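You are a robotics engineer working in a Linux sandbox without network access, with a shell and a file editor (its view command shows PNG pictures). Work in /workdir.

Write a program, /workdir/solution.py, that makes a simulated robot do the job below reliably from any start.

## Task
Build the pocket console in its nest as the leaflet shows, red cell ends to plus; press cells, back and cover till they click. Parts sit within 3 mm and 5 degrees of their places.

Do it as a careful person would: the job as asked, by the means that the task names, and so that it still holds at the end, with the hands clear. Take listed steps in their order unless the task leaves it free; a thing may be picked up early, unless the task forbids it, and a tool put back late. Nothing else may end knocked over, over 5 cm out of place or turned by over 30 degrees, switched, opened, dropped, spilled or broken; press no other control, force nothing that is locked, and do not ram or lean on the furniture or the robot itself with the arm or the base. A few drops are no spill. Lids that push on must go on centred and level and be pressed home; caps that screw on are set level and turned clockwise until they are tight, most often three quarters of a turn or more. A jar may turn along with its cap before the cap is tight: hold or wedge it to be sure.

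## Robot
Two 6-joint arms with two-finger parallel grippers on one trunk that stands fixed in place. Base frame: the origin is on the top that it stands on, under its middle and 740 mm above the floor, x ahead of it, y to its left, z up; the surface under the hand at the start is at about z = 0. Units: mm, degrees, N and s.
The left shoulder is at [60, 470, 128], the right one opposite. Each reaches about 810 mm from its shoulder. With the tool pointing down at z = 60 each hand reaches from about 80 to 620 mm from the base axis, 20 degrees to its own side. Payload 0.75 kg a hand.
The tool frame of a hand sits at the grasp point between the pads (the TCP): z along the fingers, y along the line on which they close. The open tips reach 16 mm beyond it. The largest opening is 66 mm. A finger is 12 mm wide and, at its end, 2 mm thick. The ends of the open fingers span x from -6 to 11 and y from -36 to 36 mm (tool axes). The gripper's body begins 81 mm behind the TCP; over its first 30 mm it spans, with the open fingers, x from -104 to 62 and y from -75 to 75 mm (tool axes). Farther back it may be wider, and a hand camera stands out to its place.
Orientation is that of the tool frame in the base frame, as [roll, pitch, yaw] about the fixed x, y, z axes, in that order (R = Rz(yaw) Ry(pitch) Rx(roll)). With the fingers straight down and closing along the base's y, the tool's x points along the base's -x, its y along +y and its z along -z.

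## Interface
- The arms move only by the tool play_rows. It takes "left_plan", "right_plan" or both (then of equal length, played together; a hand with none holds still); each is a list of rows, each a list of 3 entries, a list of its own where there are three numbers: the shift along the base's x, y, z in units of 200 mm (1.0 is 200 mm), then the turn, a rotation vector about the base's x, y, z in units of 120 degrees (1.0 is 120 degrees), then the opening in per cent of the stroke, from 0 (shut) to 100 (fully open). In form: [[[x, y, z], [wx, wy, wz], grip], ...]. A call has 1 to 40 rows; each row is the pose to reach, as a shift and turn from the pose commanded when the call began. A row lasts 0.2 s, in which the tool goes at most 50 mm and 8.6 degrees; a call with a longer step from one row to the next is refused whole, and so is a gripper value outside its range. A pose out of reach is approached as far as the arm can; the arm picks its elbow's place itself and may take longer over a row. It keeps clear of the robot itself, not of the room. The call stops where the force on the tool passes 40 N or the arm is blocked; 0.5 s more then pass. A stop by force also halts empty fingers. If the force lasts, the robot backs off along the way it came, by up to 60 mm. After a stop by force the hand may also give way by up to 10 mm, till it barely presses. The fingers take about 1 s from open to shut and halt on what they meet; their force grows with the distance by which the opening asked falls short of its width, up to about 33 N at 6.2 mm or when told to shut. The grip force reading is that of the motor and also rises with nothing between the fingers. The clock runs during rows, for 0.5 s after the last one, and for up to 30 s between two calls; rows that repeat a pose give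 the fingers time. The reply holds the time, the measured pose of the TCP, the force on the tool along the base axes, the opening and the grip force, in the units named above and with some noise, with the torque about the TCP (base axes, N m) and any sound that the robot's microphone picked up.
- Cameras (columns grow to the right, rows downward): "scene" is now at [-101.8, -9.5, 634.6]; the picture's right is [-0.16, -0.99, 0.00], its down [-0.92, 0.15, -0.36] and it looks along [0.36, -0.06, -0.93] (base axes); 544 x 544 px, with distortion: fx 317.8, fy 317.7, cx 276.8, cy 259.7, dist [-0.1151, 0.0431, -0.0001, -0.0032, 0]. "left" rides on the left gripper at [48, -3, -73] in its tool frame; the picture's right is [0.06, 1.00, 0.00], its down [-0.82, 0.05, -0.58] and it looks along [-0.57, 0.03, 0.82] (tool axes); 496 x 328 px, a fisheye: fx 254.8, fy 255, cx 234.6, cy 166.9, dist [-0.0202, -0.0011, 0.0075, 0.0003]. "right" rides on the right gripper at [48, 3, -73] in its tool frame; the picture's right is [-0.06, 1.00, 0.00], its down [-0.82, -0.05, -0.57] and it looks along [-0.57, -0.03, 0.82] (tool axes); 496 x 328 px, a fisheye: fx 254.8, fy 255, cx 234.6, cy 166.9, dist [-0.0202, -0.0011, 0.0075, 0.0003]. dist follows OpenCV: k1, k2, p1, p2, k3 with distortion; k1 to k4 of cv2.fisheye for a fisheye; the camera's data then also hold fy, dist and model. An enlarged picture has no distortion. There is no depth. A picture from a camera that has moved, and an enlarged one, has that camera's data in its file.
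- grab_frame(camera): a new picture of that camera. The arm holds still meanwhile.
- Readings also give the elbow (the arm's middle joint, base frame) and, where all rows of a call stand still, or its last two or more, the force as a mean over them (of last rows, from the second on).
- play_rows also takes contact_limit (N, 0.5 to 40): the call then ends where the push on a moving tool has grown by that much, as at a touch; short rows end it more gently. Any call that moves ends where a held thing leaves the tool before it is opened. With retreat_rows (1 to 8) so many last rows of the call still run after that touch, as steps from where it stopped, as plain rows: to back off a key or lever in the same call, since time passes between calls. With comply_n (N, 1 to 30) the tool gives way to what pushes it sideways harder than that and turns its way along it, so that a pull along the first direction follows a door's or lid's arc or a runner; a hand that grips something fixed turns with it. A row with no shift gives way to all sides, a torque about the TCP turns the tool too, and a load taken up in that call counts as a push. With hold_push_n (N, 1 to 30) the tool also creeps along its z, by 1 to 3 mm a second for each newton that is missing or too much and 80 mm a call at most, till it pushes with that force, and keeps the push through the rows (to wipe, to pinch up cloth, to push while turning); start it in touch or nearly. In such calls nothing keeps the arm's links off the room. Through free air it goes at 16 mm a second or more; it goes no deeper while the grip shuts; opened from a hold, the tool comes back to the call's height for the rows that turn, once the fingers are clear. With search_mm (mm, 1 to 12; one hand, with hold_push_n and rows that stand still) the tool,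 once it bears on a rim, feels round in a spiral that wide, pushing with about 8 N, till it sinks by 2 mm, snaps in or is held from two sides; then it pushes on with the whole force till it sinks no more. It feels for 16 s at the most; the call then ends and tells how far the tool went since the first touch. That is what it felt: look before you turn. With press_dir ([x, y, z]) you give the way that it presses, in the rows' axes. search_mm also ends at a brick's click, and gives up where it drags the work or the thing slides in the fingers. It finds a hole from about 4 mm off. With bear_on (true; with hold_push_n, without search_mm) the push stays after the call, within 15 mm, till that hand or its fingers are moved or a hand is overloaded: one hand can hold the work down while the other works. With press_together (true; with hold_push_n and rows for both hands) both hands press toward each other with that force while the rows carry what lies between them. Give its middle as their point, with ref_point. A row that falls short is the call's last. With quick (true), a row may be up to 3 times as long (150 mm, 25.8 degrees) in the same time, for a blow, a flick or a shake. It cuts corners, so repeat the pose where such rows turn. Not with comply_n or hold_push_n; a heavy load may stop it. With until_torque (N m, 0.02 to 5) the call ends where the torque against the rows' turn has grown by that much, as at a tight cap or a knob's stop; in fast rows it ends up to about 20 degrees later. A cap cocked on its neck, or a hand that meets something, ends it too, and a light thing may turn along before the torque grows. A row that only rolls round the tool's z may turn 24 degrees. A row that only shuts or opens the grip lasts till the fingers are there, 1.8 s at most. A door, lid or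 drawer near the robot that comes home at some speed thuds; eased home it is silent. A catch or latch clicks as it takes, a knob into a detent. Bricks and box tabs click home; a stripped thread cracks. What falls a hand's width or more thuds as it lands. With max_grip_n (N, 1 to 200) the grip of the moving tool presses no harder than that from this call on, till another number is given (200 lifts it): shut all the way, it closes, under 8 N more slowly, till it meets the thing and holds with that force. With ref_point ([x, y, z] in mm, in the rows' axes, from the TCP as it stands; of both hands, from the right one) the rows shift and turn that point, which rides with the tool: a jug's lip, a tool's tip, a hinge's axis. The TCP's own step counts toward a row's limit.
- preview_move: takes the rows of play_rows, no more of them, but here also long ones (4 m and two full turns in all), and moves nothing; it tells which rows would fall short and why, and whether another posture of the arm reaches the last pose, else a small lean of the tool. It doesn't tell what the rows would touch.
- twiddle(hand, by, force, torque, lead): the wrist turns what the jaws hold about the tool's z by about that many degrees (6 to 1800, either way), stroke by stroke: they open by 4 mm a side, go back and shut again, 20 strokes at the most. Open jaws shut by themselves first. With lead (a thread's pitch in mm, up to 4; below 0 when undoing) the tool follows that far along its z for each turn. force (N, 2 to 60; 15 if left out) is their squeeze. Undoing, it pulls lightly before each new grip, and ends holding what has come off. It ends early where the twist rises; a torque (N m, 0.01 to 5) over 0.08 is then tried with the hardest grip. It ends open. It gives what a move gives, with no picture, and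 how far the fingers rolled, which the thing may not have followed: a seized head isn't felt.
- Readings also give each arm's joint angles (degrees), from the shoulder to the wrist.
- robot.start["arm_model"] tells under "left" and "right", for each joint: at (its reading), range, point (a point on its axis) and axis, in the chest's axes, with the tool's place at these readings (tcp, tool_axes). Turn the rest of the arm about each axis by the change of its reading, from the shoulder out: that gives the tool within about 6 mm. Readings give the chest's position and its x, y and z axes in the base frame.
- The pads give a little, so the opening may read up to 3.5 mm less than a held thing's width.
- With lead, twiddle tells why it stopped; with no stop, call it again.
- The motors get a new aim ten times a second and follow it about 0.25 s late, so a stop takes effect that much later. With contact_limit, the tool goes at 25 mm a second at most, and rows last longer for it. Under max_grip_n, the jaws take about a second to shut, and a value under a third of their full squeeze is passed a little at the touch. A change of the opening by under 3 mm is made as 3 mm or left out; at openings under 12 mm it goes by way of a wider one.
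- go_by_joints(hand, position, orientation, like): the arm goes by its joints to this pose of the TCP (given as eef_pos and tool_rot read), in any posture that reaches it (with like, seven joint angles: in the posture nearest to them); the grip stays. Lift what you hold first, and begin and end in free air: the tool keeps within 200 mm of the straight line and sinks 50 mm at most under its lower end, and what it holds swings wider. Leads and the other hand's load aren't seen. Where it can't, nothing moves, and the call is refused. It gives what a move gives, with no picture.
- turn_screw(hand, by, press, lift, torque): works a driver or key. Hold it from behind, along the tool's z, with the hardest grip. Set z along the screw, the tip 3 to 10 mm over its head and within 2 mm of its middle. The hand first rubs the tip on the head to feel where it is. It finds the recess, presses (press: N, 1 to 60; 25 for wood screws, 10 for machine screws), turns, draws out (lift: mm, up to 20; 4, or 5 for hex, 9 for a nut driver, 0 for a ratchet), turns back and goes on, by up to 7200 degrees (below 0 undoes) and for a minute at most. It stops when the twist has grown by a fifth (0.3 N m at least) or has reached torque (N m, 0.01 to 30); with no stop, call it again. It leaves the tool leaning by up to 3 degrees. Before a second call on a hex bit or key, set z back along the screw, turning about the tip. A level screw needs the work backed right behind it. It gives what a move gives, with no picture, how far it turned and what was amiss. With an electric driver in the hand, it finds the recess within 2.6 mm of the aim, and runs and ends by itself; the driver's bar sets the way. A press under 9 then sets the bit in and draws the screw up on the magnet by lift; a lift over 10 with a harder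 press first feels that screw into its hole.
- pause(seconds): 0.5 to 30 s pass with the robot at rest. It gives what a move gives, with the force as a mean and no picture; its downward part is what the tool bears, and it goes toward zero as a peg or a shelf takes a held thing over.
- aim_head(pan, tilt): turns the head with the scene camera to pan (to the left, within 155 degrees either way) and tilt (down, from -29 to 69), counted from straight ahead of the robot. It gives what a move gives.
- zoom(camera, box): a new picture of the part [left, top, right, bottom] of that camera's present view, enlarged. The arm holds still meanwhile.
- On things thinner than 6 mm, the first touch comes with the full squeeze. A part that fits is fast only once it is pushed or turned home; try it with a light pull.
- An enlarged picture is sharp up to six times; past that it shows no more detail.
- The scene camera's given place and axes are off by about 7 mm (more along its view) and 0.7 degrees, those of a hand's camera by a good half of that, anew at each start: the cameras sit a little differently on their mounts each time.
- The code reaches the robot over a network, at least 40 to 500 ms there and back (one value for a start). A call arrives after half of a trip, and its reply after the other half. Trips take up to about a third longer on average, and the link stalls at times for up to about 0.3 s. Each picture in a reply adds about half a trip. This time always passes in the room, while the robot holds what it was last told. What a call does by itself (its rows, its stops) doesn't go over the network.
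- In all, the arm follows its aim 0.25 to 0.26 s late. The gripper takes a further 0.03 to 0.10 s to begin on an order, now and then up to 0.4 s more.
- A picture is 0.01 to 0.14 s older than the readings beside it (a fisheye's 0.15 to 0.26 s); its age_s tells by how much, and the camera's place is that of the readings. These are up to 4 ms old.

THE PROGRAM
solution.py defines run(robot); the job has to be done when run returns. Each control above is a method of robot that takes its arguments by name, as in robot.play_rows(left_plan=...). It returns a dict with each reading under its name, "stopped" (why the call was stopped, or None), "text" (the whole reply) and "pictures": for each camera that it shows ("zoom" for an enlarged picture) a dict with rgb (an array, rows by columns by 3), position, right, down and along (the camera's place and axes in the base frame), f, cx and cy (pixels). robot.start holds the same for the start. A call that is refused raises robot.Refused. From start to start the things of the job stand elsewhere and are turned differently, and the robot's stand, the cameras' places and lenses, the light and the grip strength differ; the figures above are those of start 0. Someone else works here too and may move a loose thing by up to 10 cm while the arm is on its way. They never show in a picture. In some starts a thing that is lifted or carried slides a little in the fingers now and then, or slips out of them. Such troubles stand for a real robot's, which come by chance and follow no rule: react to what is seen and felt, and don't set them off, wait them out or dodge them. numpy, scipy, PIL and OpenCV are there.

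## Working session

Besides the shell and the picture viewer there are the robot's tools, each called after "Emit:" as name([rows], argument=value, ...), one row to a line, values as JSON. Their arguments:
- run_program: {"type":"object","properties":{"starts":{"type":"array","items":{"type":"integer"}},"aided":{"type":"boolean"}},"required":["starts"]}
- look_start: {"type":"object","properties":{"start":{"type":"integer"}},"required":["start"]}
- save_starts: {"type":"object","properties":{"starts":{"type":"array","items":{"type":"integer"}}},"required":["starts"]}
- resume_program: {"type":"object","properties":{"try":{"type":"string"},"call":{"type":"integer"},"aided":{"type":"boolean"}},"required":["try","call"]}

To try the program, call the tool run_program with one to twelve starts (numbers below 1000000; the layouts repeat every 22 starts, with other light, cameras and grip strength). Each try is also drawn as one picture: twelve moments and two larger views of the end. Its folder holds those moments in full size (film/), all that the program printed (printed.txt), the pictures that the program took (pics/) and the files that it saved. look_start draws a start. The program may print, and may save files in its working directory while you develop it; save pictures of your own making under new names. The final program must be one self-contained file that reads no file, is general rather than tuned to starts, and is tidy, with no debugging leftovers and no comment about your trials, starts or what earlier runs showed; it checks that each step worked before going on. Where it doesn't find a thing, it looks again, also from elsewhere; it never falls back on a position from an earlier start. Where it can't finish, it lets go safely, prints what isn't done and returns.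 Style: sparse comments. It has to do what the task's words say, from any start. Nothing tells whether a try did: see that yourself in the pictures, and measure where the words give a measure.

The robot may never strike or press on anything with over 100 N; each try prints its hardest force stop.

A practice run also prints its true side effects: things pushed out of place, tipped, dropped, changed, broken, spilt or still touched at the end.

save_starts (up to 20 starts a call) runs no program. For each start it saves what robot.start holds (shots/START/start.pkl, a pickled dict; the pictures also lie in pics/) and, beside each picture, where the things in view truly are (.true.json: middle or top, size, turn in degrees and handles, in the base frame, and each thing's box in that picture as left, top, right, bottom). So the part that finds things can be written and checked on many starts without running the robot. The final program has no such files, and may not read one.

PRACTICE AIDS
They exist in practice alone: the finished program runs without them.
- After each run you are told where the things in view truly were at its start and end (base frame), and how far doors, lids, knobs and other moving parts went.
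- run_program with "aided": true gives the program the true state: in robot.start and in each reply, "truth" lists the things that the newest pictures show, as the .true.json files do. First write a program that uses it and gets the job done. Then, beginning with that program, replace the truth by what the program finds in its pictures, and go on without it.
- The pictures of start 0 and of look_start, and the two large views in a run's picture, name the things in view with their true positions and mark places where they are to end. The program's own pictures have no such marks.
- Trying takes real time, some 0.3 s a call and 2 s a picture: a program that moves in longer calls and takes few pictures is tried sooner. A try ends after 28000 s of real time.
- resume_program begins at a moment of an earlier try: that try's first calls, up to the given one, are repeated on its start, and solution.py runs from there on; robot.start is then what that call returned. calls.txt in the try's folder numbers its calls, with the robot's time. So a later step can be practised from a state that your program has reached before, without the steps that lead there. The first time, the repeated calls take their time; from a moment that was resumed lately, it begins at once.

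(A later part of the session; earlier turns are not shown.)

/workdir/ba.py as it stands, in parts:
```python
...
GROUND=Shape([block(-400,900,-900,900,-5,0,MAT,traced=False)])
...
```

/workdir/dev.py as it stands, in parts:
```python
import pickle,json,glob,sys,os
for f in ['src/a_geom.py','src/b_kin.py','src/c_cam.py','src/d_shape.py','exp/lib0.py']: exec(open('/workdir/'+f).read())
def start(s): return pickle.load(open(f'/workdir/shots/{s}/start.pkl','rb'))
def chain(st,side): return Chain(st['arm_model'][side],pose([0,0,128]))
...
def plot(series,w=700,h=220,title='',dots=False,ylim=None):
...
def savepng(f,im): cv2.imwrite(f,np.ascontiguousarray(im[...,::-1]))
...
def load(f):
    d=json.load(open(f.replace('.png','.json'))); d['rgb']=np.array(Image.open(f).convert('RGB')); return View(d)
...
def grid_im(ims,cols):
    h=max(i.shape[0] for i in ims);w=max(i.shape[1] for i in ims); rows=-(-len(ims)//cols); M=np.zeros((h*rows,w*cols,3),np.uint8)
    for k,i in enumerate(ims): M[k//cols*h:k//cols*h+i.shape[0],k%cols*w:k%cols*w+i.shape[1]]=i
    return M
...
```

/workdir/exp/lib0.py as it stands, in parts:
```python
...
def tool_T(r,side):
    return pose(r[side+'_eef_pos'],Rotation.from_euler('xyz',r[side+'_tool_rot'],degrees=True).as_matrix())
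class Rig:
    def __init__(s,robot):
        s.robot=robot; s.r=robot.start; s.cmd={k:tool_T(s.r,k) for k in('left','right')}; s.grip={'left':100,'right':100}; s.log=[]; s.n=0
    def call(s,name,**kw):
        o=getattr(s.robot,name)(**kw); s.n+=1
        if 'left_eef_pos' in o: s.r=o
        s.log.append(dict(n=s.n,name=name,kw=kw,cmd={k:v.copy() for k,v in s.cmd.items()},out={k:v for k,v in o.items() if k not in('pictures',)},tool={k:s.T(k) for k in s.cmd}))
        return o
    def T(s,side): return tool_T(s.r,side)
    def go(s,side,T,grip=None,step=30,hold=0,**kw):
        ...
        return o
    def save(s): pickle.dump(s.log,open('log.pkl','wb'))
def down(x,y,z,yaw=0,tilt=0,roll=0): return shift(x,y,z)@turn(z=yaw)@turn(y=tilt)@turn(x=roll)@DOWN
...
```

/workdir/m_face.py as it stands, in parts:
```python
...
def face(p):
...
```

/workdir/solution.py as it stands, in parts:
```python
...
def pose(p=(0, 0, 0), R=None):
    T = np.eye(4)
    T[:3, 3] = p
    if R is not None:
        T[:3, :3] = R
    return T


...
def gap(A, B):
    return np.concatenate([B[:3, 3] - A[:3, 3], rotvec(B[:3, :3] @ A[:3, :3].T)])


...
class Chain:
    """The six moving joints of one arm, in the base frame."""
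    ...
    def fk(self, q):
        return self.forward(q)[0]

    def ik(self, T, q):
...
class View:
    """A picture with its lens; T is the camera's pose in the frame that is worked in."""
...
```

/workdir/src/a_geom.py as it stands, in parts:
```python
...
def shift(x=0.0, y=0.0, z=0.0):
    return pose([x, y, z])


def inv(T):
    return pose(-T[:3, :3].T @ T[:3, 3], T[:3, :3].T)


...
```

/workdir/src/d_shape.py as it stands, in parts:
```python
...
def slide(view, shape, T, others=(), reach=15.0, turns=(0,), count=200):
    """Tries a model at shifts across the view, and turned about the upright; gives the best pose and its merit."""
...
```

View /workdir/v/a.png

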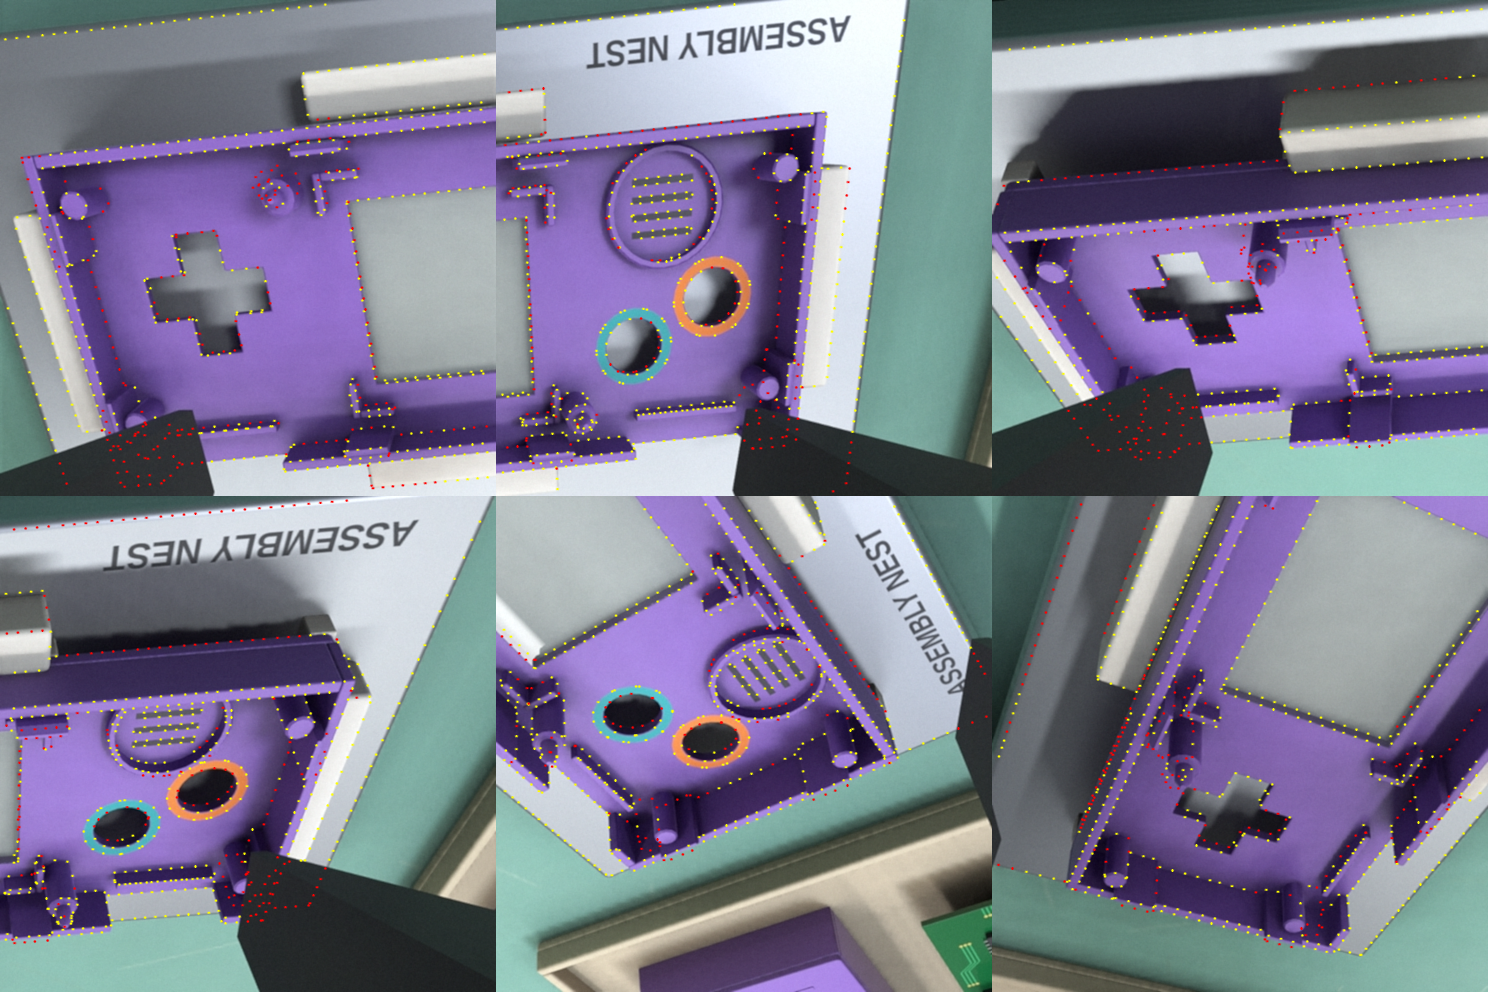

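```bash
cd /workdir; cat >> exp/lib0.py <<'EOF'
def pack(p):
    d={k:v for k,v in p.items() if k!='rgb'}; d['jpg']=cv2.imencode('.jpg',p['rgb'][...,::-1],[cv2.IMWRITE_JPEG_QUALITY,97,cv2.IMWRITE_JPEG_SAMPLING_FACTOR,cv2.IMWRITE_JPEG_SAMPLING_FACTOR_444])[1]; return d
def unpack(d):
    d=dict(d); d['rgb']=cv2.imdecode(d['jpg'],1)[...,::-1].copy(); return View(d)
EOF
python3 - <<'EOF'
s=open('exp/lib0.py').read()
s=s.replace("tool={k:s.T(k) for k in s.cmd}))","tool={k:s.T(k) for k in s.cmd},pics={k:pack(p) for k,p in o.get('pictures',{}).items()}))")
s=s.replace("    def save(s)","""    def q(s,side): return s.ch[side].ik(s.T(side),np.array(s.r[side+'_joint angles'])[s.ch[side].live])
    def rows(s,side,Ts,grip=None):
        if grip is not None: s.grip[side]=grip
        D=[gap(s.cmd[side],T) for T in Ts]; s.cmd[side]=Ts[-1]
        o=s.call('play_rows',**{side+'_plan':[[list(d[:3]/200),list(d[3:]/120),s.grip[side]] for d in D]})
        if o['stopped']: print('stopped',o['stopped'])
        return o
    def save(s)""")
s=s.replace("s.log=[]; s.n=0","s.log=[]; s.n=0; s.ch={k:Chain(s.r['arm_model'][k],pose([0,0,128])) for k in s.cmd}")
open('exp/lib0.py','w').write(s)
EOF
cat > exp/e3.py <<'EOF'
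import time
def run(robot):
    g=Rig(robot); rng=np.random.default_rng(0); t0=time.time()
    g.go('left',down(250,400,250))
    g.go('right',down(190,-30,150))
    T0=down(190,-30,90)
    g.go('right',T0); ch=g.ch['right']; q0=ch.ik(T0,g.q('right'))
    db=np.array([.4,1.3,.9,.5,.5,.5])
    for i in range(130):
        q=g.q('right'); u=q+np.clip(q0-q,-.5,.5)*.5+db*rng.uniform(-1.6,1.6,6); n=rng.integers(1,6); end=q+db*rng.uniform(-.4,.4,6) if i%3 else u
        Q=[u]*n+[end]
        g.rows('right',[ch.fk(x) for x in Q]); g.log[-1]['Q']=Q
        if i>=70: g.call('zoom',camera='right',box=[150,0,330,180])
        if i==69: t1=time.time(); print(t1-t0,g.r['time'])
    print(time.time()-t1,g.r['time'])
    g.save()
EOF
cat src/[a-d]_*.py exp/lib0.py exp/e3.py > solution.py
```

```text
(no output)
```

Emit:
run_program(starts=[0])

```text
start 0: the program ran to its end; ended at 255 s after 193 calls; force stops 0; side effects: none; picture: runs/007_start0/film.png
truly, at the start (base frame, mm): screen module middle [192.0, -219.0, 14.0], turned -90.0 degrees; small speaker middle [95.0, -337.0, 8.0], turned 138.0 degrees; cross keycap middle [139.0, -371.0, 8.0], turned -45.0 degrees; round orange keycap middle [59.0, -238.0, 10.0], turned 62.0 degrees; round teal keycap middle [86.0, -182.0, 10.0], turned -112.0 degrees; shoulder keycap middle [90.0, -231.0, 15.0], turned -90.0 degrees; shoulder keycap middle [90.0, -295.0, 15.0], turned -90.0 degrees; round contact pad middle [194.0, -325.0, 13.0], turned -90.0 degrees; oval contact pad middle [138.0, -323.0, 13.0], turned -90.0 degrees; console main board middle [145.0, 195.0, 20.0], turned -94.0 degrees; small cell middle [84.0, 153.0, 14.0], turned -94.0 degrees; small cell middle [52.0, 155.0, 14.0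], turned -94.0 degrees; console back middle [219.0, 190.0, 12.0], turned -94.0 degrees; battery cover middle [75.0, 246.0, 15.0], turned -94.0 degrees; pocket console leaflet middle [428.0, 59.0, 133.0], turned -94.0 degrees; console face middle [170.0, -30.0, 29.0], turned -90.0 degrees
truly, at the end (base frame, mm): screen module middle [192.0, -219.0, 14.0], turned -90.0 degrees; small speaker middle [95.0, -337.0, 8.0], turned 138.0 degrees; cross keycap middle [139.0, -371.0, 8.0], turned -45.0 degrees; round teal keycap middle [86.0, -182.0, 10.0], turned -112.0 degrees; shoulder keycap middle [90.0, -231.0, 15.0], turned -90.0 degrees; shoulder keycap middle [90.0, -295.0, 15.0], turned -90.0 degrees; round contact pad middle [194.0, -325.0, 13.0], turned -90.0 degrees; oval contact pad middle [138.0, -323.0, 13.0], turned -90.0 degrees; console main board middle [145.0, 195.0, 20.0], turned -94.0 degrees; small cell middle [84.0, 153.0, 14.0], turned -94.0 degrees; small cell middle [52.0, 155.0, 14.0], turned -94.0 degrees; console back middle [219.0, 190.0, 12.0], turned -94.0 degrees; battery cover middle [75.0, 246.0, 15.0], turned -94.0 degrees; console face middle [170.0, -31.0, 29.0], turned -90.0 degrees; assembly nest middle [170.0, -31.0, 13.0], turned -90.0 degrees; key tray middle [140.0, -265.0, 15.0], turned -90.0 degrees
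139.20392417907715 124.0
165.55643677711487 254.1
```

```bash
cd /workdir; ls runs/007_start0
```

```text
calls.txt
film
film.png
log.pkl
pics
printed.txt
solution.py
```

```bash
cd /workdir; cat > an2.py <<'EOF'
from m_face import *
L=pickle.load(open('runs/007_start0/log.pkl','rb')); ch=chain(start(0),'right')
P,_=pickle.load(open('face.pkl','rb')); P.update(bx=-19.5,by=-32); sh=face(NS(**P)); G=[(GROUND,np.eye(4))]
q=lambda l: ch.ik(l['tool']['right'],np.array(l['out']['right_joint angles'])[ch.live])
calls=[l for l in L if 'Q' in l]
qs=np.array([q(l) for l in calls]); print('durations',[(len(l['Q']),round(l['out']['time']-k['out']['time'],1)) for k,l in zip(calls[:12],calls[1:13])])
# simulate
def sim(p,j,lo=1,hi=None):
    tau,db,b,cr,dl,asym=p; out=[]
    for k in range(lo,hi or len(calls)):
        x=qs[k-1,j]; prev=calls[k-1]['Q'][-1][j]; U=[prev]+[u[j] for u in calls[k]['Q']]
        dur=calls[k]['out']['time']-calls[k-1]['out']['time']; n=len(U)-1; lead=dur-.2*n-.5
        t=np.arange(0,dur,.02); u=np.interp(t-lead-dl,.2*np.arange(n+1),U)
        for uu in u:
            e=uu-x-b; d=db; x+=.02*((max(e-d,0)+min(e+d,0))/max(tau,.02)+cr*np.clip(e,-d,d))
        out.append(x)
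    return np.array(out)
ims=[]
for j in range(6):
    r=least_squares(lambda p:sim(p,j)-qs[1:,j],[.15,[.2,1.,.6,.2,.2,.2][j],0,.05,.2,0],diff_step=1e-2,x_scale=.1,max_nfev=15); print(j,r.x,'rms',r.fun.std().round(3),'moves',np.diff(qs[:,j]).std().round(2))
    ims.append(plot([(np.array([l['Q'][0][j] for l in calls[1:] if len(l['Q'])>3])-qs[:-1,j][[len(l['Q'])>3 for l in calls[1:]]],np.diff(qs[:,j])[[len(l['Q'])>3 for l in calls[1:]]])],w=420,h=260,dots=True,title=f'j{j} move vs pulse'))
T=None;E=[];QT=[];QR=[]
for l in L:
    if l['name']!='zoom': continue
    v=unpack(l['pics']['zoom'])
    if T is None: T,_=slide(v,sh,shift(170,-30,0),G,20,(-2,0,2))
    F=fit([v],sh,T,G,reach=2); T=F.T
    true=shift(170,-30,0)@inv(T)@l['tool']['right']; E.append(np.r_[gap(l['tool']['right'],true),F.score])
E=np.array(E); print(E.mean(0),E.std(0),np.diff(E,axis=0).std(0))
dq=np.diff(qs,axis=0)[-60:]
for j in range(6): print(j,[round(np.corrcoef(np.sign(dq[:,j]),E[:,k])[0,1],2) for k in range(6)])
ims+=[plot([E[:,k]-E[:,k].mean() for k in range(3)],w=420,h=260),plot([E[:,k]-E[:,k].mean() for k in range(3,6)],w=420,h=260)]
savepng('v/a.png',grid_im(ims,4))
EOF
rm v/a.png; python3 an2.py
```

```text
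durations [(5, 1.9), (5, 1.8), (3, 1.5), (5, 1.9), (3, 1.4), (5, 1.9), (2, 1.2), (2, 1.3), (2, 1.3), (2, 1.2), (6, 2.1), (5, 1.8)]
0 [ 0.1   0.2  -0.47  0.   -0.15  0.  ] rms 0.142 moves 0.2
1 [ 1.09  1.08 -0.08  0.07 -0.42  0.  ] rms 0.235 moves 0.35
2 [ 0.17  0.67 -0.63  0.3  -0.58  0.  ] rms 0.251 moves 0.4
3 [ 2.01 -0.08  0.68  0.36 -0.91  0.  ] rms 0.297 moves 0.35
4 [ 0.03  0.15 -0.03 -0.   -0.58  0.  ] rms 0.255 moves 0.28
5 [-0.05  0.1  -0.54 -0.35 -0.53  0.  ] rms 0.309 moves 0.39
[ 7.45  9.09 -0.87  0.95  5.11 -2.09  0.24] [6.12 1.19 1.8  0.99 2.11 0.91 0.04] [1.61 0.66 0.75 0.53 0.76 0.67 0.03]
0 [np.float64(-0.17), np.float64(-0.25), np.float64(-0.22), np.float64(-0.15), np.float64(-0.28), np.float64(0.06)]
1 [np.float64(-0.1), np.float64(-0.05), np.float64(-0.0), np.float64(0.0), np.float64(0.03), np.float64(-0.04)]
2 [np.float64(-0.23), np.float64(-0.13), np.float64(-0.11), np.float64(-0.24), np.float64(-0.2), np.float64(-0.11)]
3 [np.float64(0.05), np.float64(0.11), np.float64(0.28), np.float64(0.14), np.float64(0.23), np.float64(-0.03)]
4 [np.float64(-0.02), np.float64(0.09), np.float64(0.24), np.float64(0.01), np.float64(0.15), np.float64(-0.02)]
5 [np.float64(-0.32), np.float64(-0.29), np.float64(-0.17), np.float64(-0.25), np.float64(-0.31), np.float64(-0.1)]
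```

View /workdir/v/a.png

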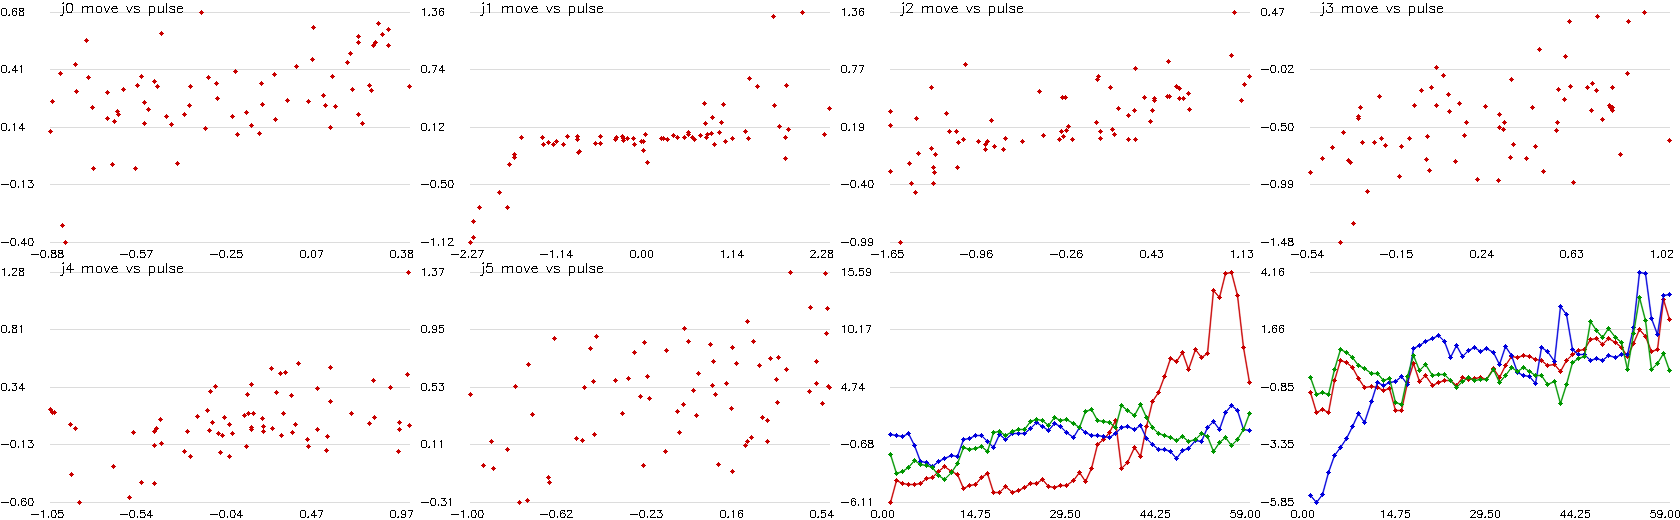

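```bash
cd /workdir; cat > an3.py <<'EOF'
from dev import *
L=pickle.load(open('runs/007_start0/log.pkl','rb')); ch=chain(start(0),'right')
q=lambda l: ch.ik(l['tool']['right'],np.array(l['out']['right_joint angles'])[ch.live])
calls=[l for l in L if 'Q' in l]
qs=np.array([q(l) for l in calls]); E=np.array([l['Q'][-1] for l in calls]); U=np.array([l['Q'][0] for l in calls])
print([l['tool']['right'][:3,3] for l in calls[::20]])
ims=[plot([(qs-E)[:,j],(U-E)[:,j]],w=800,h=200,title=f'j{j} q-end (red), pulse-end (blue)') for j in range(6)]
Z=[unpack(l['pics']['zoom']).rgb for l in L if l['name']=='zoom']
savepng('v/a.png',np.vstack([grid_im(ims,2),np.hstack([cv2.resize(z,(400,400)) for z in Z[::19]])]))
EOF
rm v/a.png; python3 an3.py
```

```text
[array([188.1, -32. ,  95.1]), array([157.8, -76.8,  44.4]), array([153.7, -87.7,  48.5]), array([153. , -88.4,  47.9]), array([151.5, -91.4,  49.8]), array([ 141.6, -102.7,   49.3]), array([ 118.8, -134.6,   43.9])]
```

View /workdir/v/a.png

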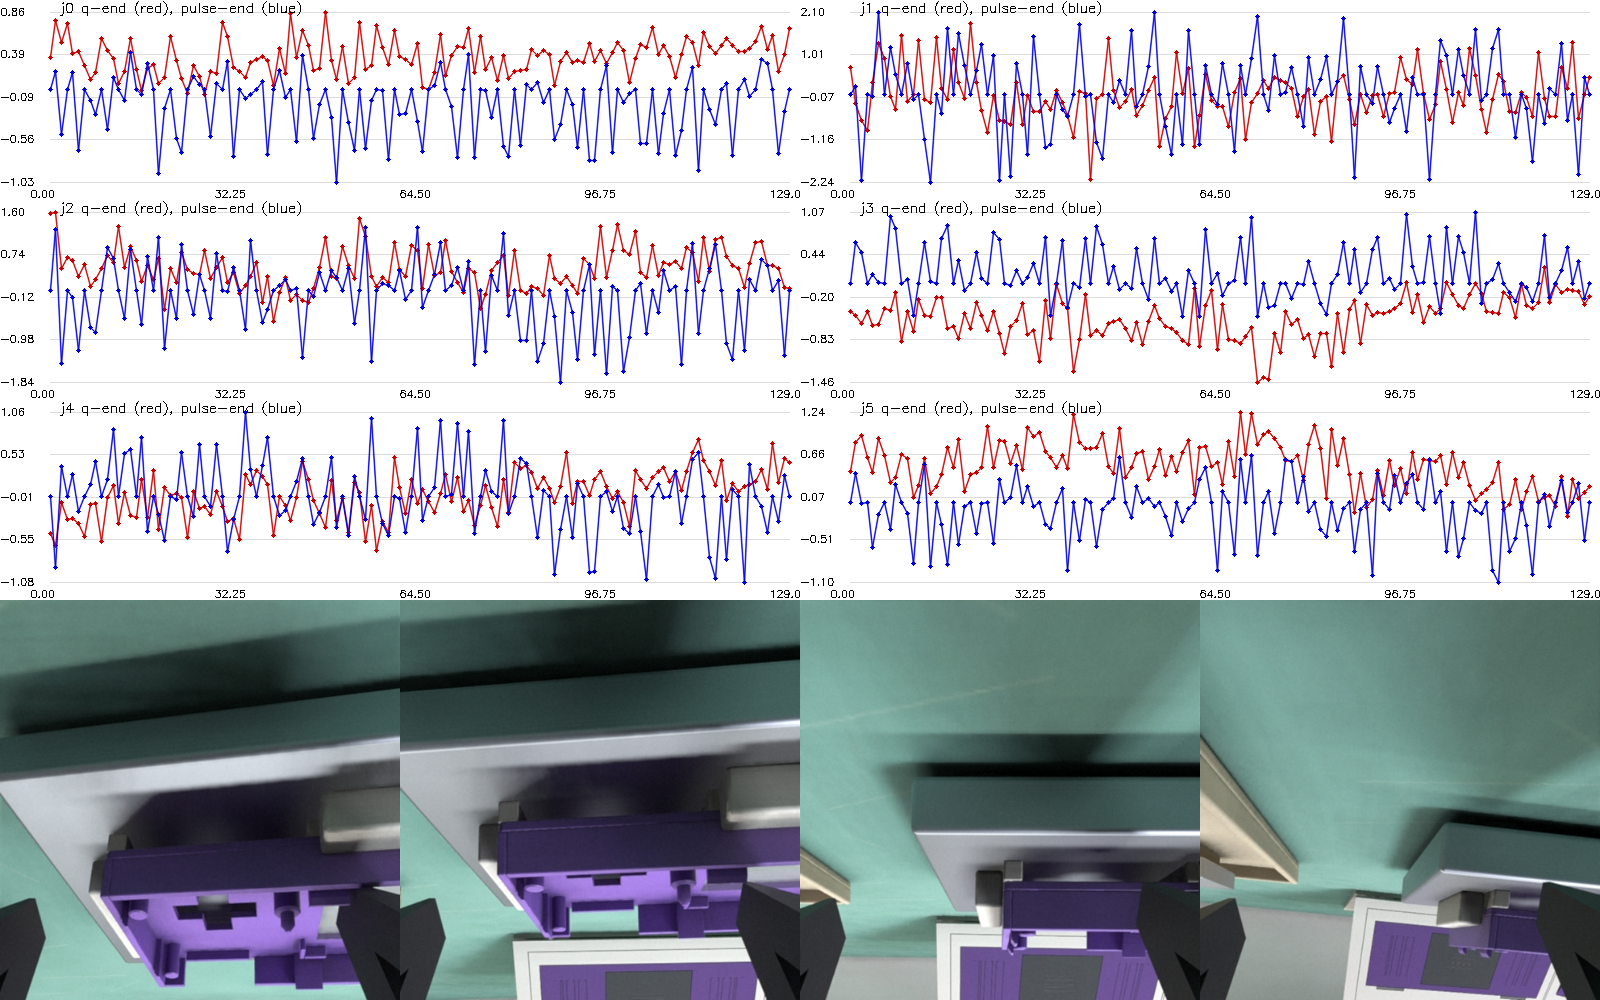

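```bash
cd /workdir; cat > exp/e3.py <<'EOF'
def run(robot):
    g=Rig(robot); rng=np.random.default_rng(0)
    g.go('left',down(180,200,200))
    g.go('right',down(190,-30,150))
    T0=dict(right=down(190,-30,105),left=down(180,200,110))
    q0={}
    for s in T0: g.go(s,T0[s]); q0[s]=g.ch[s].ik(T0[s],g.q(s))
    db=np.array([.45,1.4,.9,.5,.5,.5])
    for i in range(100):
        n=rng.integers(1,6); kw={}; Qs={}
        for s in T0:
            u=q0[s]+db*rng.uniform(-1.5,1.5,6); end=(g.q(s)*.5+q0[s]*.5)+db*rng.uniform(-.2,.2,6) if i%3 else u
            Q=[u]*n+[end]; Ts=[g.ch[s].fk(x) for x in Q]; D=[gap(g.cmd[s],T) for T in Ts]; g.cmd[s]=Ts[-1]
            kw[s+'_plan']=[[list(d[:3]/200),list(d[3:]/120),100] for d in D]; Qs[s]=Q
        g.call('play_rows',**kw); g.log[-1]['Q']=Qs
        if i>=55: g.call('zoom',camera='right',box=[150,0,330,180])
    g.save()
EOF
cat src/[a-d]_*.py exp/lib0.py exp/e3.py > solution.py
```

```text
(no output)
```

Emit:
run_program(starts=[0,6,11])

```text
start 0: the program ran to its end; ended at 199 s after 149 calls; force stops 0; side effects: none; picture: runs/008_start0/film.png
truly, at the start (base frame, mm): screen module middle [192.0, -219.0, 14.0], turned -90.0 degrees; small speaker middle [95.0, -337.0, 8.0], turned 138.0 degrees; cross keycap middle [139.0, -371.0, 8.0], turned -45.0 degrees; round orange keycap middle [59.0, -238.0, 10.0], turned 62.0 degrees; round teal keycap middle [86.0, -182.0, 10.0], turned -112.0 degrees; shoulder keycap middle [90.0, -231.0, 15.0], turned -90.0 degrees; shoulder keycap middle [90.0, -295.0, 15.0], turned -90.0 degrees; round contact pad middle [194.0, -325.0, 13.0], turned -90.0 degrees; oval contact pad middle [138.0, -323.0, 13.0], turned -90.0 degrees; console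 main board middle [145.0, 195.0, 20.0], turned -94.0 degrees; small cell middle [84.0, 153.0, 14.0], turned -94.0 degrees; small cell middle [52.0, 155.0, 14.0], turned -94.0 degrees; console back middle [219.0, 190.0, 12.0], turned -94.0 degrees; battery cover middle [75.0, 246.0, 15.0], turned -94.0 degrees; pocket console leaflet middle [428.0, 59.0, 133.0], turned -94.0 degrees; console face middle [170.0, -30.0, 29.0], turned -90.0 degrees
truly, at the end (base frame, mm): screen module middle [192.0, -219.0, 14.0], turned -90.0 degrees; small speaker middle [95.0, -337.0, 8.0], turned 138.0 degrees; cross keycap middle [139.0, -371.0, 8.0], turned -45.0 degrees; round orange keycap middle [59.0, -238.0, 10.0], turned 62.0 degrees; round teal keycap middle [86.0, -182.0, 10.0], turned -112.0 degrees; shoulder keycap middle [90.0, -231.0, 15.0], turned -90.0 degrees; shoulder keycap middle [90.0, -295.0, 15.0], turned -90.0 degrees; round contact pad middle [194.0, -325.0, 13.0], turned -90.0 degrees; oval contact pad middle [138.0, -323.0, 13.0], turned -90.0 degrees; console main board middle [145.0, 195.0, 20.0], turned -94.0 degrees; small cell middle [84.0, 153.0, 14.0], turned -94.0 degrees; small cell middle [52.0, 155.0, 14.0], turned -94.0 degrees; console back middle [219.0, 190.0, 12.0], turned -94.0 degrees; battery cover middle [75.0, 246.0, 15.0], turned -94.0 degrees; console face middle [170.0, -30.0, 29.0], turned -90.0 degrees; assembly nest middle [170.0, -30.0, 13.0], turned -90.0 degrees

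start 6: the program ran to its end; ended at 185 s after 149 calls; force stops 0; side effects: none; picture: runs/008_start6/film.png
truly, at the start (base frame, mm): screen module middle [192.0, -219.0, 14.0], turned -90.0 degrees; small speaker middle [61.0, -190.0, 11.0], turned -177.0 degrees; cross keycap middle [194.0, -279.0, 16.0], turned -90.0 degrees; round orange keycap middle [121.0, -217.0, 10.0], turned 68.0 degrees; round teal keycap middle [69.0, -335.0, 10.0], turned 149.0 degrees; shoulder keycap middle [90.0, -231.0, 15.0], turned -90.0 degrees; shoulder keycap middle [90.0, -295.0, 15.0], turned -90.0 degrees; round contact pad middle [194.0, -325.0, 13.0], turned -90.0 degrees; oval contact pad middle [138.0, -323.0, 13.0], turned -90.0 degrees; console main board middle [147.0, 196.0, 20.0], turned -81.0 degrees; small cell middle [97.0, 142.0, 14.0], turned -81.0 degrees; small cell middle [66.0, 137.0, 14.0], turned -81.0 degrees; console back middle [220.0, 208.0, 12.0], turned -81.0 degrees; battery cover middle [67.0, 230.0, 15.0], turned -81.0 degrees; pocket console leaflet middle [433.0, -83.0, 133.0], turned -81.0 degrees; console face middle [170.0, -30.0, 29.0], turned -90.0 degrees
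truly, at the end (base frame, mm): screen module middle [192.0, -219.0, 14.0], turned -90.0 degrees; small speaker middle [61.0, -190.0, 11.0], turned -177.0 degrees; cross keycap middle [194.0, -279.0, 16.0], turned -90.0 degrees; round orange keycap middle [121.0, -217.0, 10.0], turned 68.0 degrees; round teal keycap middle [69.0, -335.0, 10.0], turned 149.0 degrees; shoulder keycap middle [90.0, -231.0, 15.0], turned -90.0 degrees; shoulder keycap middle [90.0, -295.0, 15.0], turned -90.0 degrees; round contact pad middle [194.0, -325.0, 13.0], turned -90.0 degrees; oval contact pad middle [138.0, -323.0, 13.0], turned -90.0 degrees; console main board middle [147.0, 196.0, 20.0], turned -81.0 degrees; small cell middle [97.0, 142.0, 14.0], turned -81.0 degrees; small cell middle [66.0, 137.0, 14.0], turned -81.0 degrees; console back middle [220.0, 208.0, 12.0], turned -81.0 degrees; battery cover middle [67.0, 230.0, 15.0], turned -81.0 degrees; console face middle [170.0, -30.0, 29.0], turned -90.0 degrees; assembly nest middle [170.0, -30.0, 13.0], turned -90.0 degrees

start 11: the program ran to its end; ended at 187 s after 149 calls; force stops 0; side effects: none; picture: runs/008_start11/film.png
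truly, at the start (base frame, mm): screen module middle [192.0, -169.0, 14.0], turned -90.0 degrees; small speaker middle [43.0, -121.0, 9.0], turned 129.0 degrees; cross keycap middle [92.0, -317.0, 11.0], turned -175.0 degrees; round orange keycap middle [77.0, -130.0, 10.0], turned -17.0 degrees; round teal keycap middle [58.0, -207.0, 10.0], turned 64.0 degrees; shoulder keycap middle [90.0, -181.0, 15.0], turned -90.0 degrees; shoulder keycap middle [90.0, -245.0, 15.0], turned -90.0 degrees; round contact pad middle [194.0, -275.0, 13.0], turned -90.0 degrees; oval contact pad middle [138.0, -273.0, 13.0], turned -90.0 degrees; console main board middle [145.0, 248.0, 20.0], turned -95.0 degrees; small cell middle [83.0, 207.0, 14.0], turned -95.0 degrees; small cell middle [51.0, 210.0, 14.0], turned -95.0 degrees; console back middle [219.0, 242.0, 12.0], turned -95.0 degrees; battery cover middle [75.0, 300.0, 15.0], turned -95.0 degrees; pocket console leaflet middle [414.0, -60.0, 133.0], turned -92.0 degrees; console face middle [170.0, 20.0, 29.0], turned -90.0 degrees
truly, at the end (base frame, mm): screen module middle [192.0, -169.0, 14.0], turned -90.0 degrees; small speaker middle [43.0, -121.0, 9.0], turned 129.0 degrees; cross keycap middle [92.0, -317.0, 11.0], turned -175.0 degrees; round orange keycap middle [77.0, -130.0, 10.0], turned -17.0 degrees; round teal keycap middle [58.0, -207.0, 10.0], turned 64.0 degrees; shoulder keycap middle [90.0, -181.0, 15.0], turned -90.0 degrees; shoulder keycap middle [90.0, -245.0, 15.0], turned -90.0 degrees; round contact pad middle [194.0, -275.0, 13.0], turned -90.0 degrees; oval contact pad middle [138.0, -273.0, 13.0], turned -90.0 degrees; console main board middle [145.0, 248.0, 20.0], turned -95.0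 degrees; small cell middle [83.0, 207.0, 14.0], turned -95.0 degrees; small cell middle [51.0, 210.0, 14.0], turned -95.0 degrees; console back middle [219.0, 242.0, 12.0], turned -95.0 degrees; battery cover middle [75.0, 300.0, 15.0], turned -95.0 degrees; console face middle [170.0, 20.0, 29.0], turned -90.0 degrees; assembly nest middle [170.0, 20.0, 13.0], turned -90.0 degrees
```

```bash
cd /workdir; ls runs/
```

```text
002_start1
003_start0
004_start1
004_start10
004_start2
004_start3
004_start4
004_start5
004_start6
004_start7
004_start8
004_start9
005_start0
006_start0
007_start0
008_start0
008_start11
008_start6
```

```bash
cd /workdir; cat > an2.py <<'EOF'
from m_face import *
P,_=pickle.load(open('face.pkl','rb')); P.update(bx=-19.5,by=-32); sh=face(NS(**P)); G=[(GROUND,np.eye(4))]
ims=[]
for st in (0,6,11):
  L=pickle.load(open(f'runs/008_start{st}/log.pkl','rb'))
  for side in ('right','left'):
    ch=chain(start(st),side)
    q=lambda l: ch.ik(l['tool'][side],np.array(l['out'][side+'_joint angles'])[ch.live])
    calls=[l for l in L if 'Q' in l]
    qs=np.array([q(l) for l in calls]); dur=np.diff([l['out']['time'] for l in calls])
    t=np.arange(-3.6,0,.02)
    def sim(p,j):
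        tau,db,b,cr,dl=p
        U=np.array([np.interp(t-dl,-.5-.2*np.arange(len(c['Q'][side]),-1,-1),[k['Q'][side][-1][j]]+[u[j] for u in c['Q'][side]]) for k,c in zip(calls,calls[1:])])
        x=qs[:-1,j].copy()
        for i,tt in enumerate(t):
            e=U[:,i]-x-b; x+=(tt>-dur)*.02*((np.maximum(e-db,0)+np.minimum(e+db,0))/tau+cr*np.clip(e,-db,db))
        return x
    for j in range(6):
        b0=np.mean([l['Q'][side][-1][j] for l in calls]-qs[:,j])
        r=least_squares(lambda p:sim(p,j)-qs[1:,j],[.1,[.2,1.,.6,.2,.2,.2][j],b0,.05,.2],bounds=([.021,0,-3,0,0],[2,3,3,3,.6]),x_scale=.1,max_nfev=30); print(st,side,j,r.x,'rms',r.fun.std().round(3),'moves',np.diff(qs[:,j]).std().round(2))
        if st==0 and side=='right':
            m=np.array([len(l['Q'][side])>3 for l in calls[1:]])
            ims.append(plot([((np.array([l['Q'][side][0][j] for l in calls[1:]])-qs[:-1,j])[m],np.diff(qs[:,j])[m])],w=400,h=260,dots=True,title=f'j{j} move vs pulse'))
    if side=='right':
        T=None;E=[];F0=shift(170,20 if st==11 else -30,0);QT=[]
        for l in L:
            if l['name']!='zoom': continue
            v=unpack(l['pics']['zoom'])
            if T is None: T,_=slide(v,sh,F0,G,20,(-2,0,2)); T=fit([v],sh,T,G,reach=4,spread=(15,15,15,5,5,5)).T
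            F=fit([v],sh,T,G,reach=2); T=F.T
            true=F0@inv(T)@l['tool']['right']; E.append(np.r_[gap(l['tool']['right'],true),F.score]); QT.append(ch.ik(true,q(l))-q(l))
        E=np.array(E); QT=np.array(QT); print('err',E.mean(0),E.std(0),'joint',QT.mean(0),QT.std(0))
        dq=np.diff(qs,axis=0)[-45:]; print('corr',np.array([np.corrcoef(np.sign(dq[:,j]),QT[:,j])[0,1] for j in range(6)]))
        if st<11: ims+=[plot([E[:,k]-E[:,k].mean() for k in range(3)],w=400,h=260),plot([E[:,k]-E[:,k].mean() for k in range(3,6)],w=400,h=260),plot([QT[:,k]-QT[:,k].mean() for k in range(6)],w=400,h=260)]
savepng('v/a.png',grid_im(ims,3))
EOF
rm -f v/a.png; python3 an2.py
```

```text
0 right 0 [ 0.18  0.14 -0.37  0.18  0.  ] rms 0.119 moves 0.27
0 right 1 [ 0.14  1.16 -0.38  0.02  0.51] rms 0.113 moves 0.51
0 right 2 [ 0.28  0.53 -1.02  0.2   0.  ] rms 0.259 moves 0.48
0 right 3 [0.17 0.07 0.5  0.09 0.31] rms 0.101 moves 0.32
0 right 4 [0.14 0.33 0.34 0.51 0.  ] rms 0.219 moves 0.36
0 right 5 [ 0.14  0.18 -0.5   0.5   0.02] rms 0.171 moves 0.36Traceback (most recent call last):
  File "/workdir/an2.py", line 32, in <module>
    true=F0@inv(T)@l['tool']['right']; E.append(np.r_[gap(l['tool']['right'],true),F.score]); QT.append(ch.ik(true,q(l))-q(l))
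                                                                                                                   ~^^^
  File "/workdir/an2.py", line 8, in <lambda>
    q=lambda l: ch.ik(l['tool'][side],np.array(l['out'][side+'_joint angles'])[ch.live])
                                               ~~~~~~~~^^^^^^^^^^^^^^^^^^^^^^
KeyError: 'right_joint angles'
```

View /workdir/v/a.png

```text
The path /workdir/v/a.png does not exist. Please provide a valid path.
```

```bash
cd /workdir; python3 - <<'EOF'
s=open('an2.py').read()
s=s.replace("""true=F0@inv(T)@l['tool']['right']; E.append(np.r_[gap(l['tool']['right'],true),F.score]); QT.append(ch.ik(true,q(l))-q(l))""",
"""rd=v.T@inv(M); true=F0@inv(T)@rd; E.append(np.r_[gap(rd,true),F.score]); QT.append(ch.ik(true,qs[0])-ch.ik(rd,qs[0]))""")
s=s.replace("T=None;E=[]","M=inv(tool_T(start(st),side))@View(start(st)['pictures'][side]).T;T=None;E=[]")
s=s.replace("'moves',np.diff(qs[:,j]).std().round(2))","'moves',np.diff(qs[:,j]).std().round(2),'xcorr',np.array([np.corrcoef(r.fun,np.diff(qs[:,k]))[0,1] for k in range(6)]))")
open('an2.py','w').write(s)
EOF
python3 an2.py
```

```text
0 right 0 [ 0.18  0.14 -0.37  0.18  0.  ] rms 0.119 moves 0.27 xcorr [-0.18  0.07 -0.02  0.12 -0.11 -0.15]
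0 right 1 [ 0.14  1.16 -0.38  0.02  0.51] rms 0.113 moves 0.51 xcorr [ 0.16 -0.32  0.15 -0.02 -0.08 -0.02]
0 right 2 [ 0.28  0.53 -1.02  0.2   0.  ] rms 0.259 moves 0.48 xcorr [-0.02  0.18 -0.36  0.11  0.25  0.05]
0 right 3 [0.17 0.07 0.5  0.09 0.31] rms 0.101 moves 0.32 xcorr [ 0.15 -0.11  0.13 -0.27 -0.13  0.23]
0 right 4 [0.14 0.33 0.34 0.51 0.  ] rms 0.219 moves 0.36 xcorr [-0.09 -0.    0.41 -0.13 -0.57 -0.  ]
0 right 5 [ 0.14  0.18 -0.5   0.5   0.02] rms 0.171 moves 0.36 xcorr [-0.17  0.02 -0.02  0.22  0.09 -0.43]
err [-5.78  6.3   2.16  1.97 -0.86 -1.4   0.77] [0.13 0.12 0.14 0.03 0.03 0.01 0.01] joint [ 1.04 -0.65  0.6  -0.32 -2.04  2.56] [0.02 0.03 0.05 0.04 0.04 0.03]
corr [-0.01 -0.3  -0.04 -0.22 -0.11 -0.09]
0 left 0 [ 0.03  0.2  -0.17  0.42  0.07] rms 0.164 moves 0.3 xcorr [-0.39 -0.04 -0.08  0.11  0.04 -0.27]
0 left 1 [0.09 0.87 1.47 0.04 0.2 ] rms 0.173 moves 0.64 xcorr [-0.01 -0.25  0.31 -0.25  0.    0.14]
0 left 2 [ 0.17  0.54 -0.19  0.36  0.14] rms 0.162 moves 0.48 xcorr [ 0.09 -0.13 -0.28  0.18  0.17 -0.1 ]
0 left 3 [0.03 0.14 0.16 1.47 0.48] rms 0.117 moves 0.33 xcorr [ 0.23  0.1  -0.08 -0.27 -0.12  0.35]
0 left 4 [ 0.17  0.22 -0.89  0.45  0.27] rms 0.155 moves 0.37 xcorr [ 0.01  0.12  0.11 -0.09 -0.4   0.11]
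0 left 5 [ 0.25  0.13 -0.22  0.    0.15] rms 0.217 moves 0.37 xcorr [-0.23 -0.18 -0.03  0.24  0.1  -0.45]
6 right 0 [ 0.15  0.14 -0.25  0.31  0.22] rms 0.066 moves 0.24 xcorr [-0.16 -0.03 -0.14  0.11 -0.15 -0.2 ]
6 right 1 [ 0.23  1.05 -0.63  0.02  0.16] rms 0.096 moves 0.52 xcorr [-0.   -0.19  0.19  0.08 -0.04  0.04]
6 right 2 [ 0.19  0.38 -0.57  0.28  0.  ] rms 0.161 moves 0.47 xcorr [-0.07 -0.03 -0.18  0.1   0.23 -0.17]
6 right 3 [0.1  0.22 0.55 0.64 0.05] rms 0.118 moves 0.31 xcorr [ 0.25  0.12 -0.07 -0.33  0.19  0.21]
6 right 4 [0.53 0.03 0.14 1.71 0.  ] rms 0.167 moves 0.36 xcorr [-0.19 -0.01  0.21  0.1  -0.44  0.02]
6 right 5 [ 0.05  0.21 -0.44  0.49  0.14] rms 0.139 moves 0.29 xcorr [-0.2   0.03 -0.13  0.21 -0.15 -0.41]
err [-5.88 12.   -0.57  2.09 -0.97  0.23  0.79] [0.18 0.2  0.26 0.05 0.05 0.04 0.01] joint [ 1.27  0.42 -0.55 -0.4  -2.12  1.19] [0.03 0.04 0.06 0.05 0.05 0.05]
corr [ 0.05  0.04 -0.06 -0.1  -0.06  0.  ]
6 left 0 [ 0.09  0.25 -0.15  0.39  0.  ] rms 0.09 moves 0.25 xcorr [-0.31 -0.06 -0.06  0.2  -0.01 -0.18]
6 left 1 [0.19 0.88 1.51 0.04 0.11] rms 0.104 moves 0.61 xcorr [-0.08 -0.08  0.4   0.06 -0.16  0.07]
6 left 2 [ 0.2   0.34 -0.12  0.09  0.14] rms 0.124 moves 0.5 xcorr [ 0.05 -0.23 -0.27  0.07  0.34 -0.14]
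6 left 3 [0.29 0.08 0.06 0.38 0.14] rms 0.104 moves 0.27 xcorr [ 0.15 -0.07 -0.2  -0.3  -0.    0.22]
6 left 4 [ 0.07  0.14 -1.03  0.03  0.43] rms 0.15 moves 0.47 xcorr [ 0.01  0.13  0.15 -0.05 -0.26  0.15]
6 left 5 [ 0.03  0.14 -0.17  0.13  0.37] rms 0.164 moves 0.35 xcorr [ 0.01 -0.09  0.04 -0.03  0.11 -0.36]
11 right 0 [ 0.1   0.23 -0.37  0.4   0.  ] rms 0.07 moves 0.24 xcorr [-0.19 -0.08 -0.14  0.2  -0.   -0.11]
11 right 1 [ 0.18  1.18 -0.1   0.02  0.17] rms 0.064 moves 0.47 xcorr [ 0.03 -0.32  0.09  0.06 -0.11  0.05]
11 right 2 [ 0.25  0.43 -0.77  0.39  0.  ] rms 0.166 moves 0.47 xcorr [ 0.06  0.09 -0.18 -0.16  0.23  0.02]
11 right 3 [0.08 0.06 0.67 0.   0.46] rms 0.12 moves 0.36 xcorr [ 0.15  0.09  0.03 -0.21 -0.19  0.19]
11 right 4 [0.7  0.13 0.25 0.51 0.02] rms 0.174 moves 0.34 xcorr [-0.14 -0.06  0.24  0.05 -0.5  -0.  ]
11 right 5 [ 0.11  0.09 -0.53  0.04  0.42] rms 0.146 moves 0.32 xcorr [-0.02 -0.05 -0.12  0.28  0.06 -0.34]
err [ 6.94 -3.28  9.21 -0.84  1.34  1.63  0.68] [0.12 0.2  0.2  0.06 0.05 0.03 0.02] joint [-1.38  0.09 -1.96  1.01  3.04 -3.3 ] [0.03 0.06 0.08 0.04 0.08 0.06]
corr [-0.16  0.07 -0.01  0.04  0.06 -0.15]
11 left 0 [ 0.19  0.13 -0.31  0.3   0.2 ] rms 0.095 moves 0.25 xcorr [-0.28 -0.05 -0.18  0.21  0.06 -0.24]
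11 left 1 [0.14 0.88 0.92 0.05 0.07] rms 0.086 moves 0.63 xcorr [-0.1  -0.12  0.22  0.04 -0.13 -0.04]
11 left 2 [ 0.16  0.44 -0.2   0.25  0.  ] rms 0.103 moves 0.47 xcorr [ 0.   -0.02 -0.11 -0.    0.09  0.15]
11 left 3 [0.08 0.03 0.35 0.23 0.46] rms 0.13 moves 0.38 xcorr [ 0.18 -0.05  0.04 -0.38 -0.02  0.38]
11 left 4 [ 0.26  0.13 -0.59  0.62  0.27] rms 0.117 moves 0.33 xcorr [-0.21 -0.08  0.09 -0.02 -0.22 -0.14]
11 left 5 [ 0.15  0.1  -0.46  0.    0.34] rms 0.188 moves 0.44 xcorr [-0.23  0.04 -0.11  0.36 -0.   -0.41]
```

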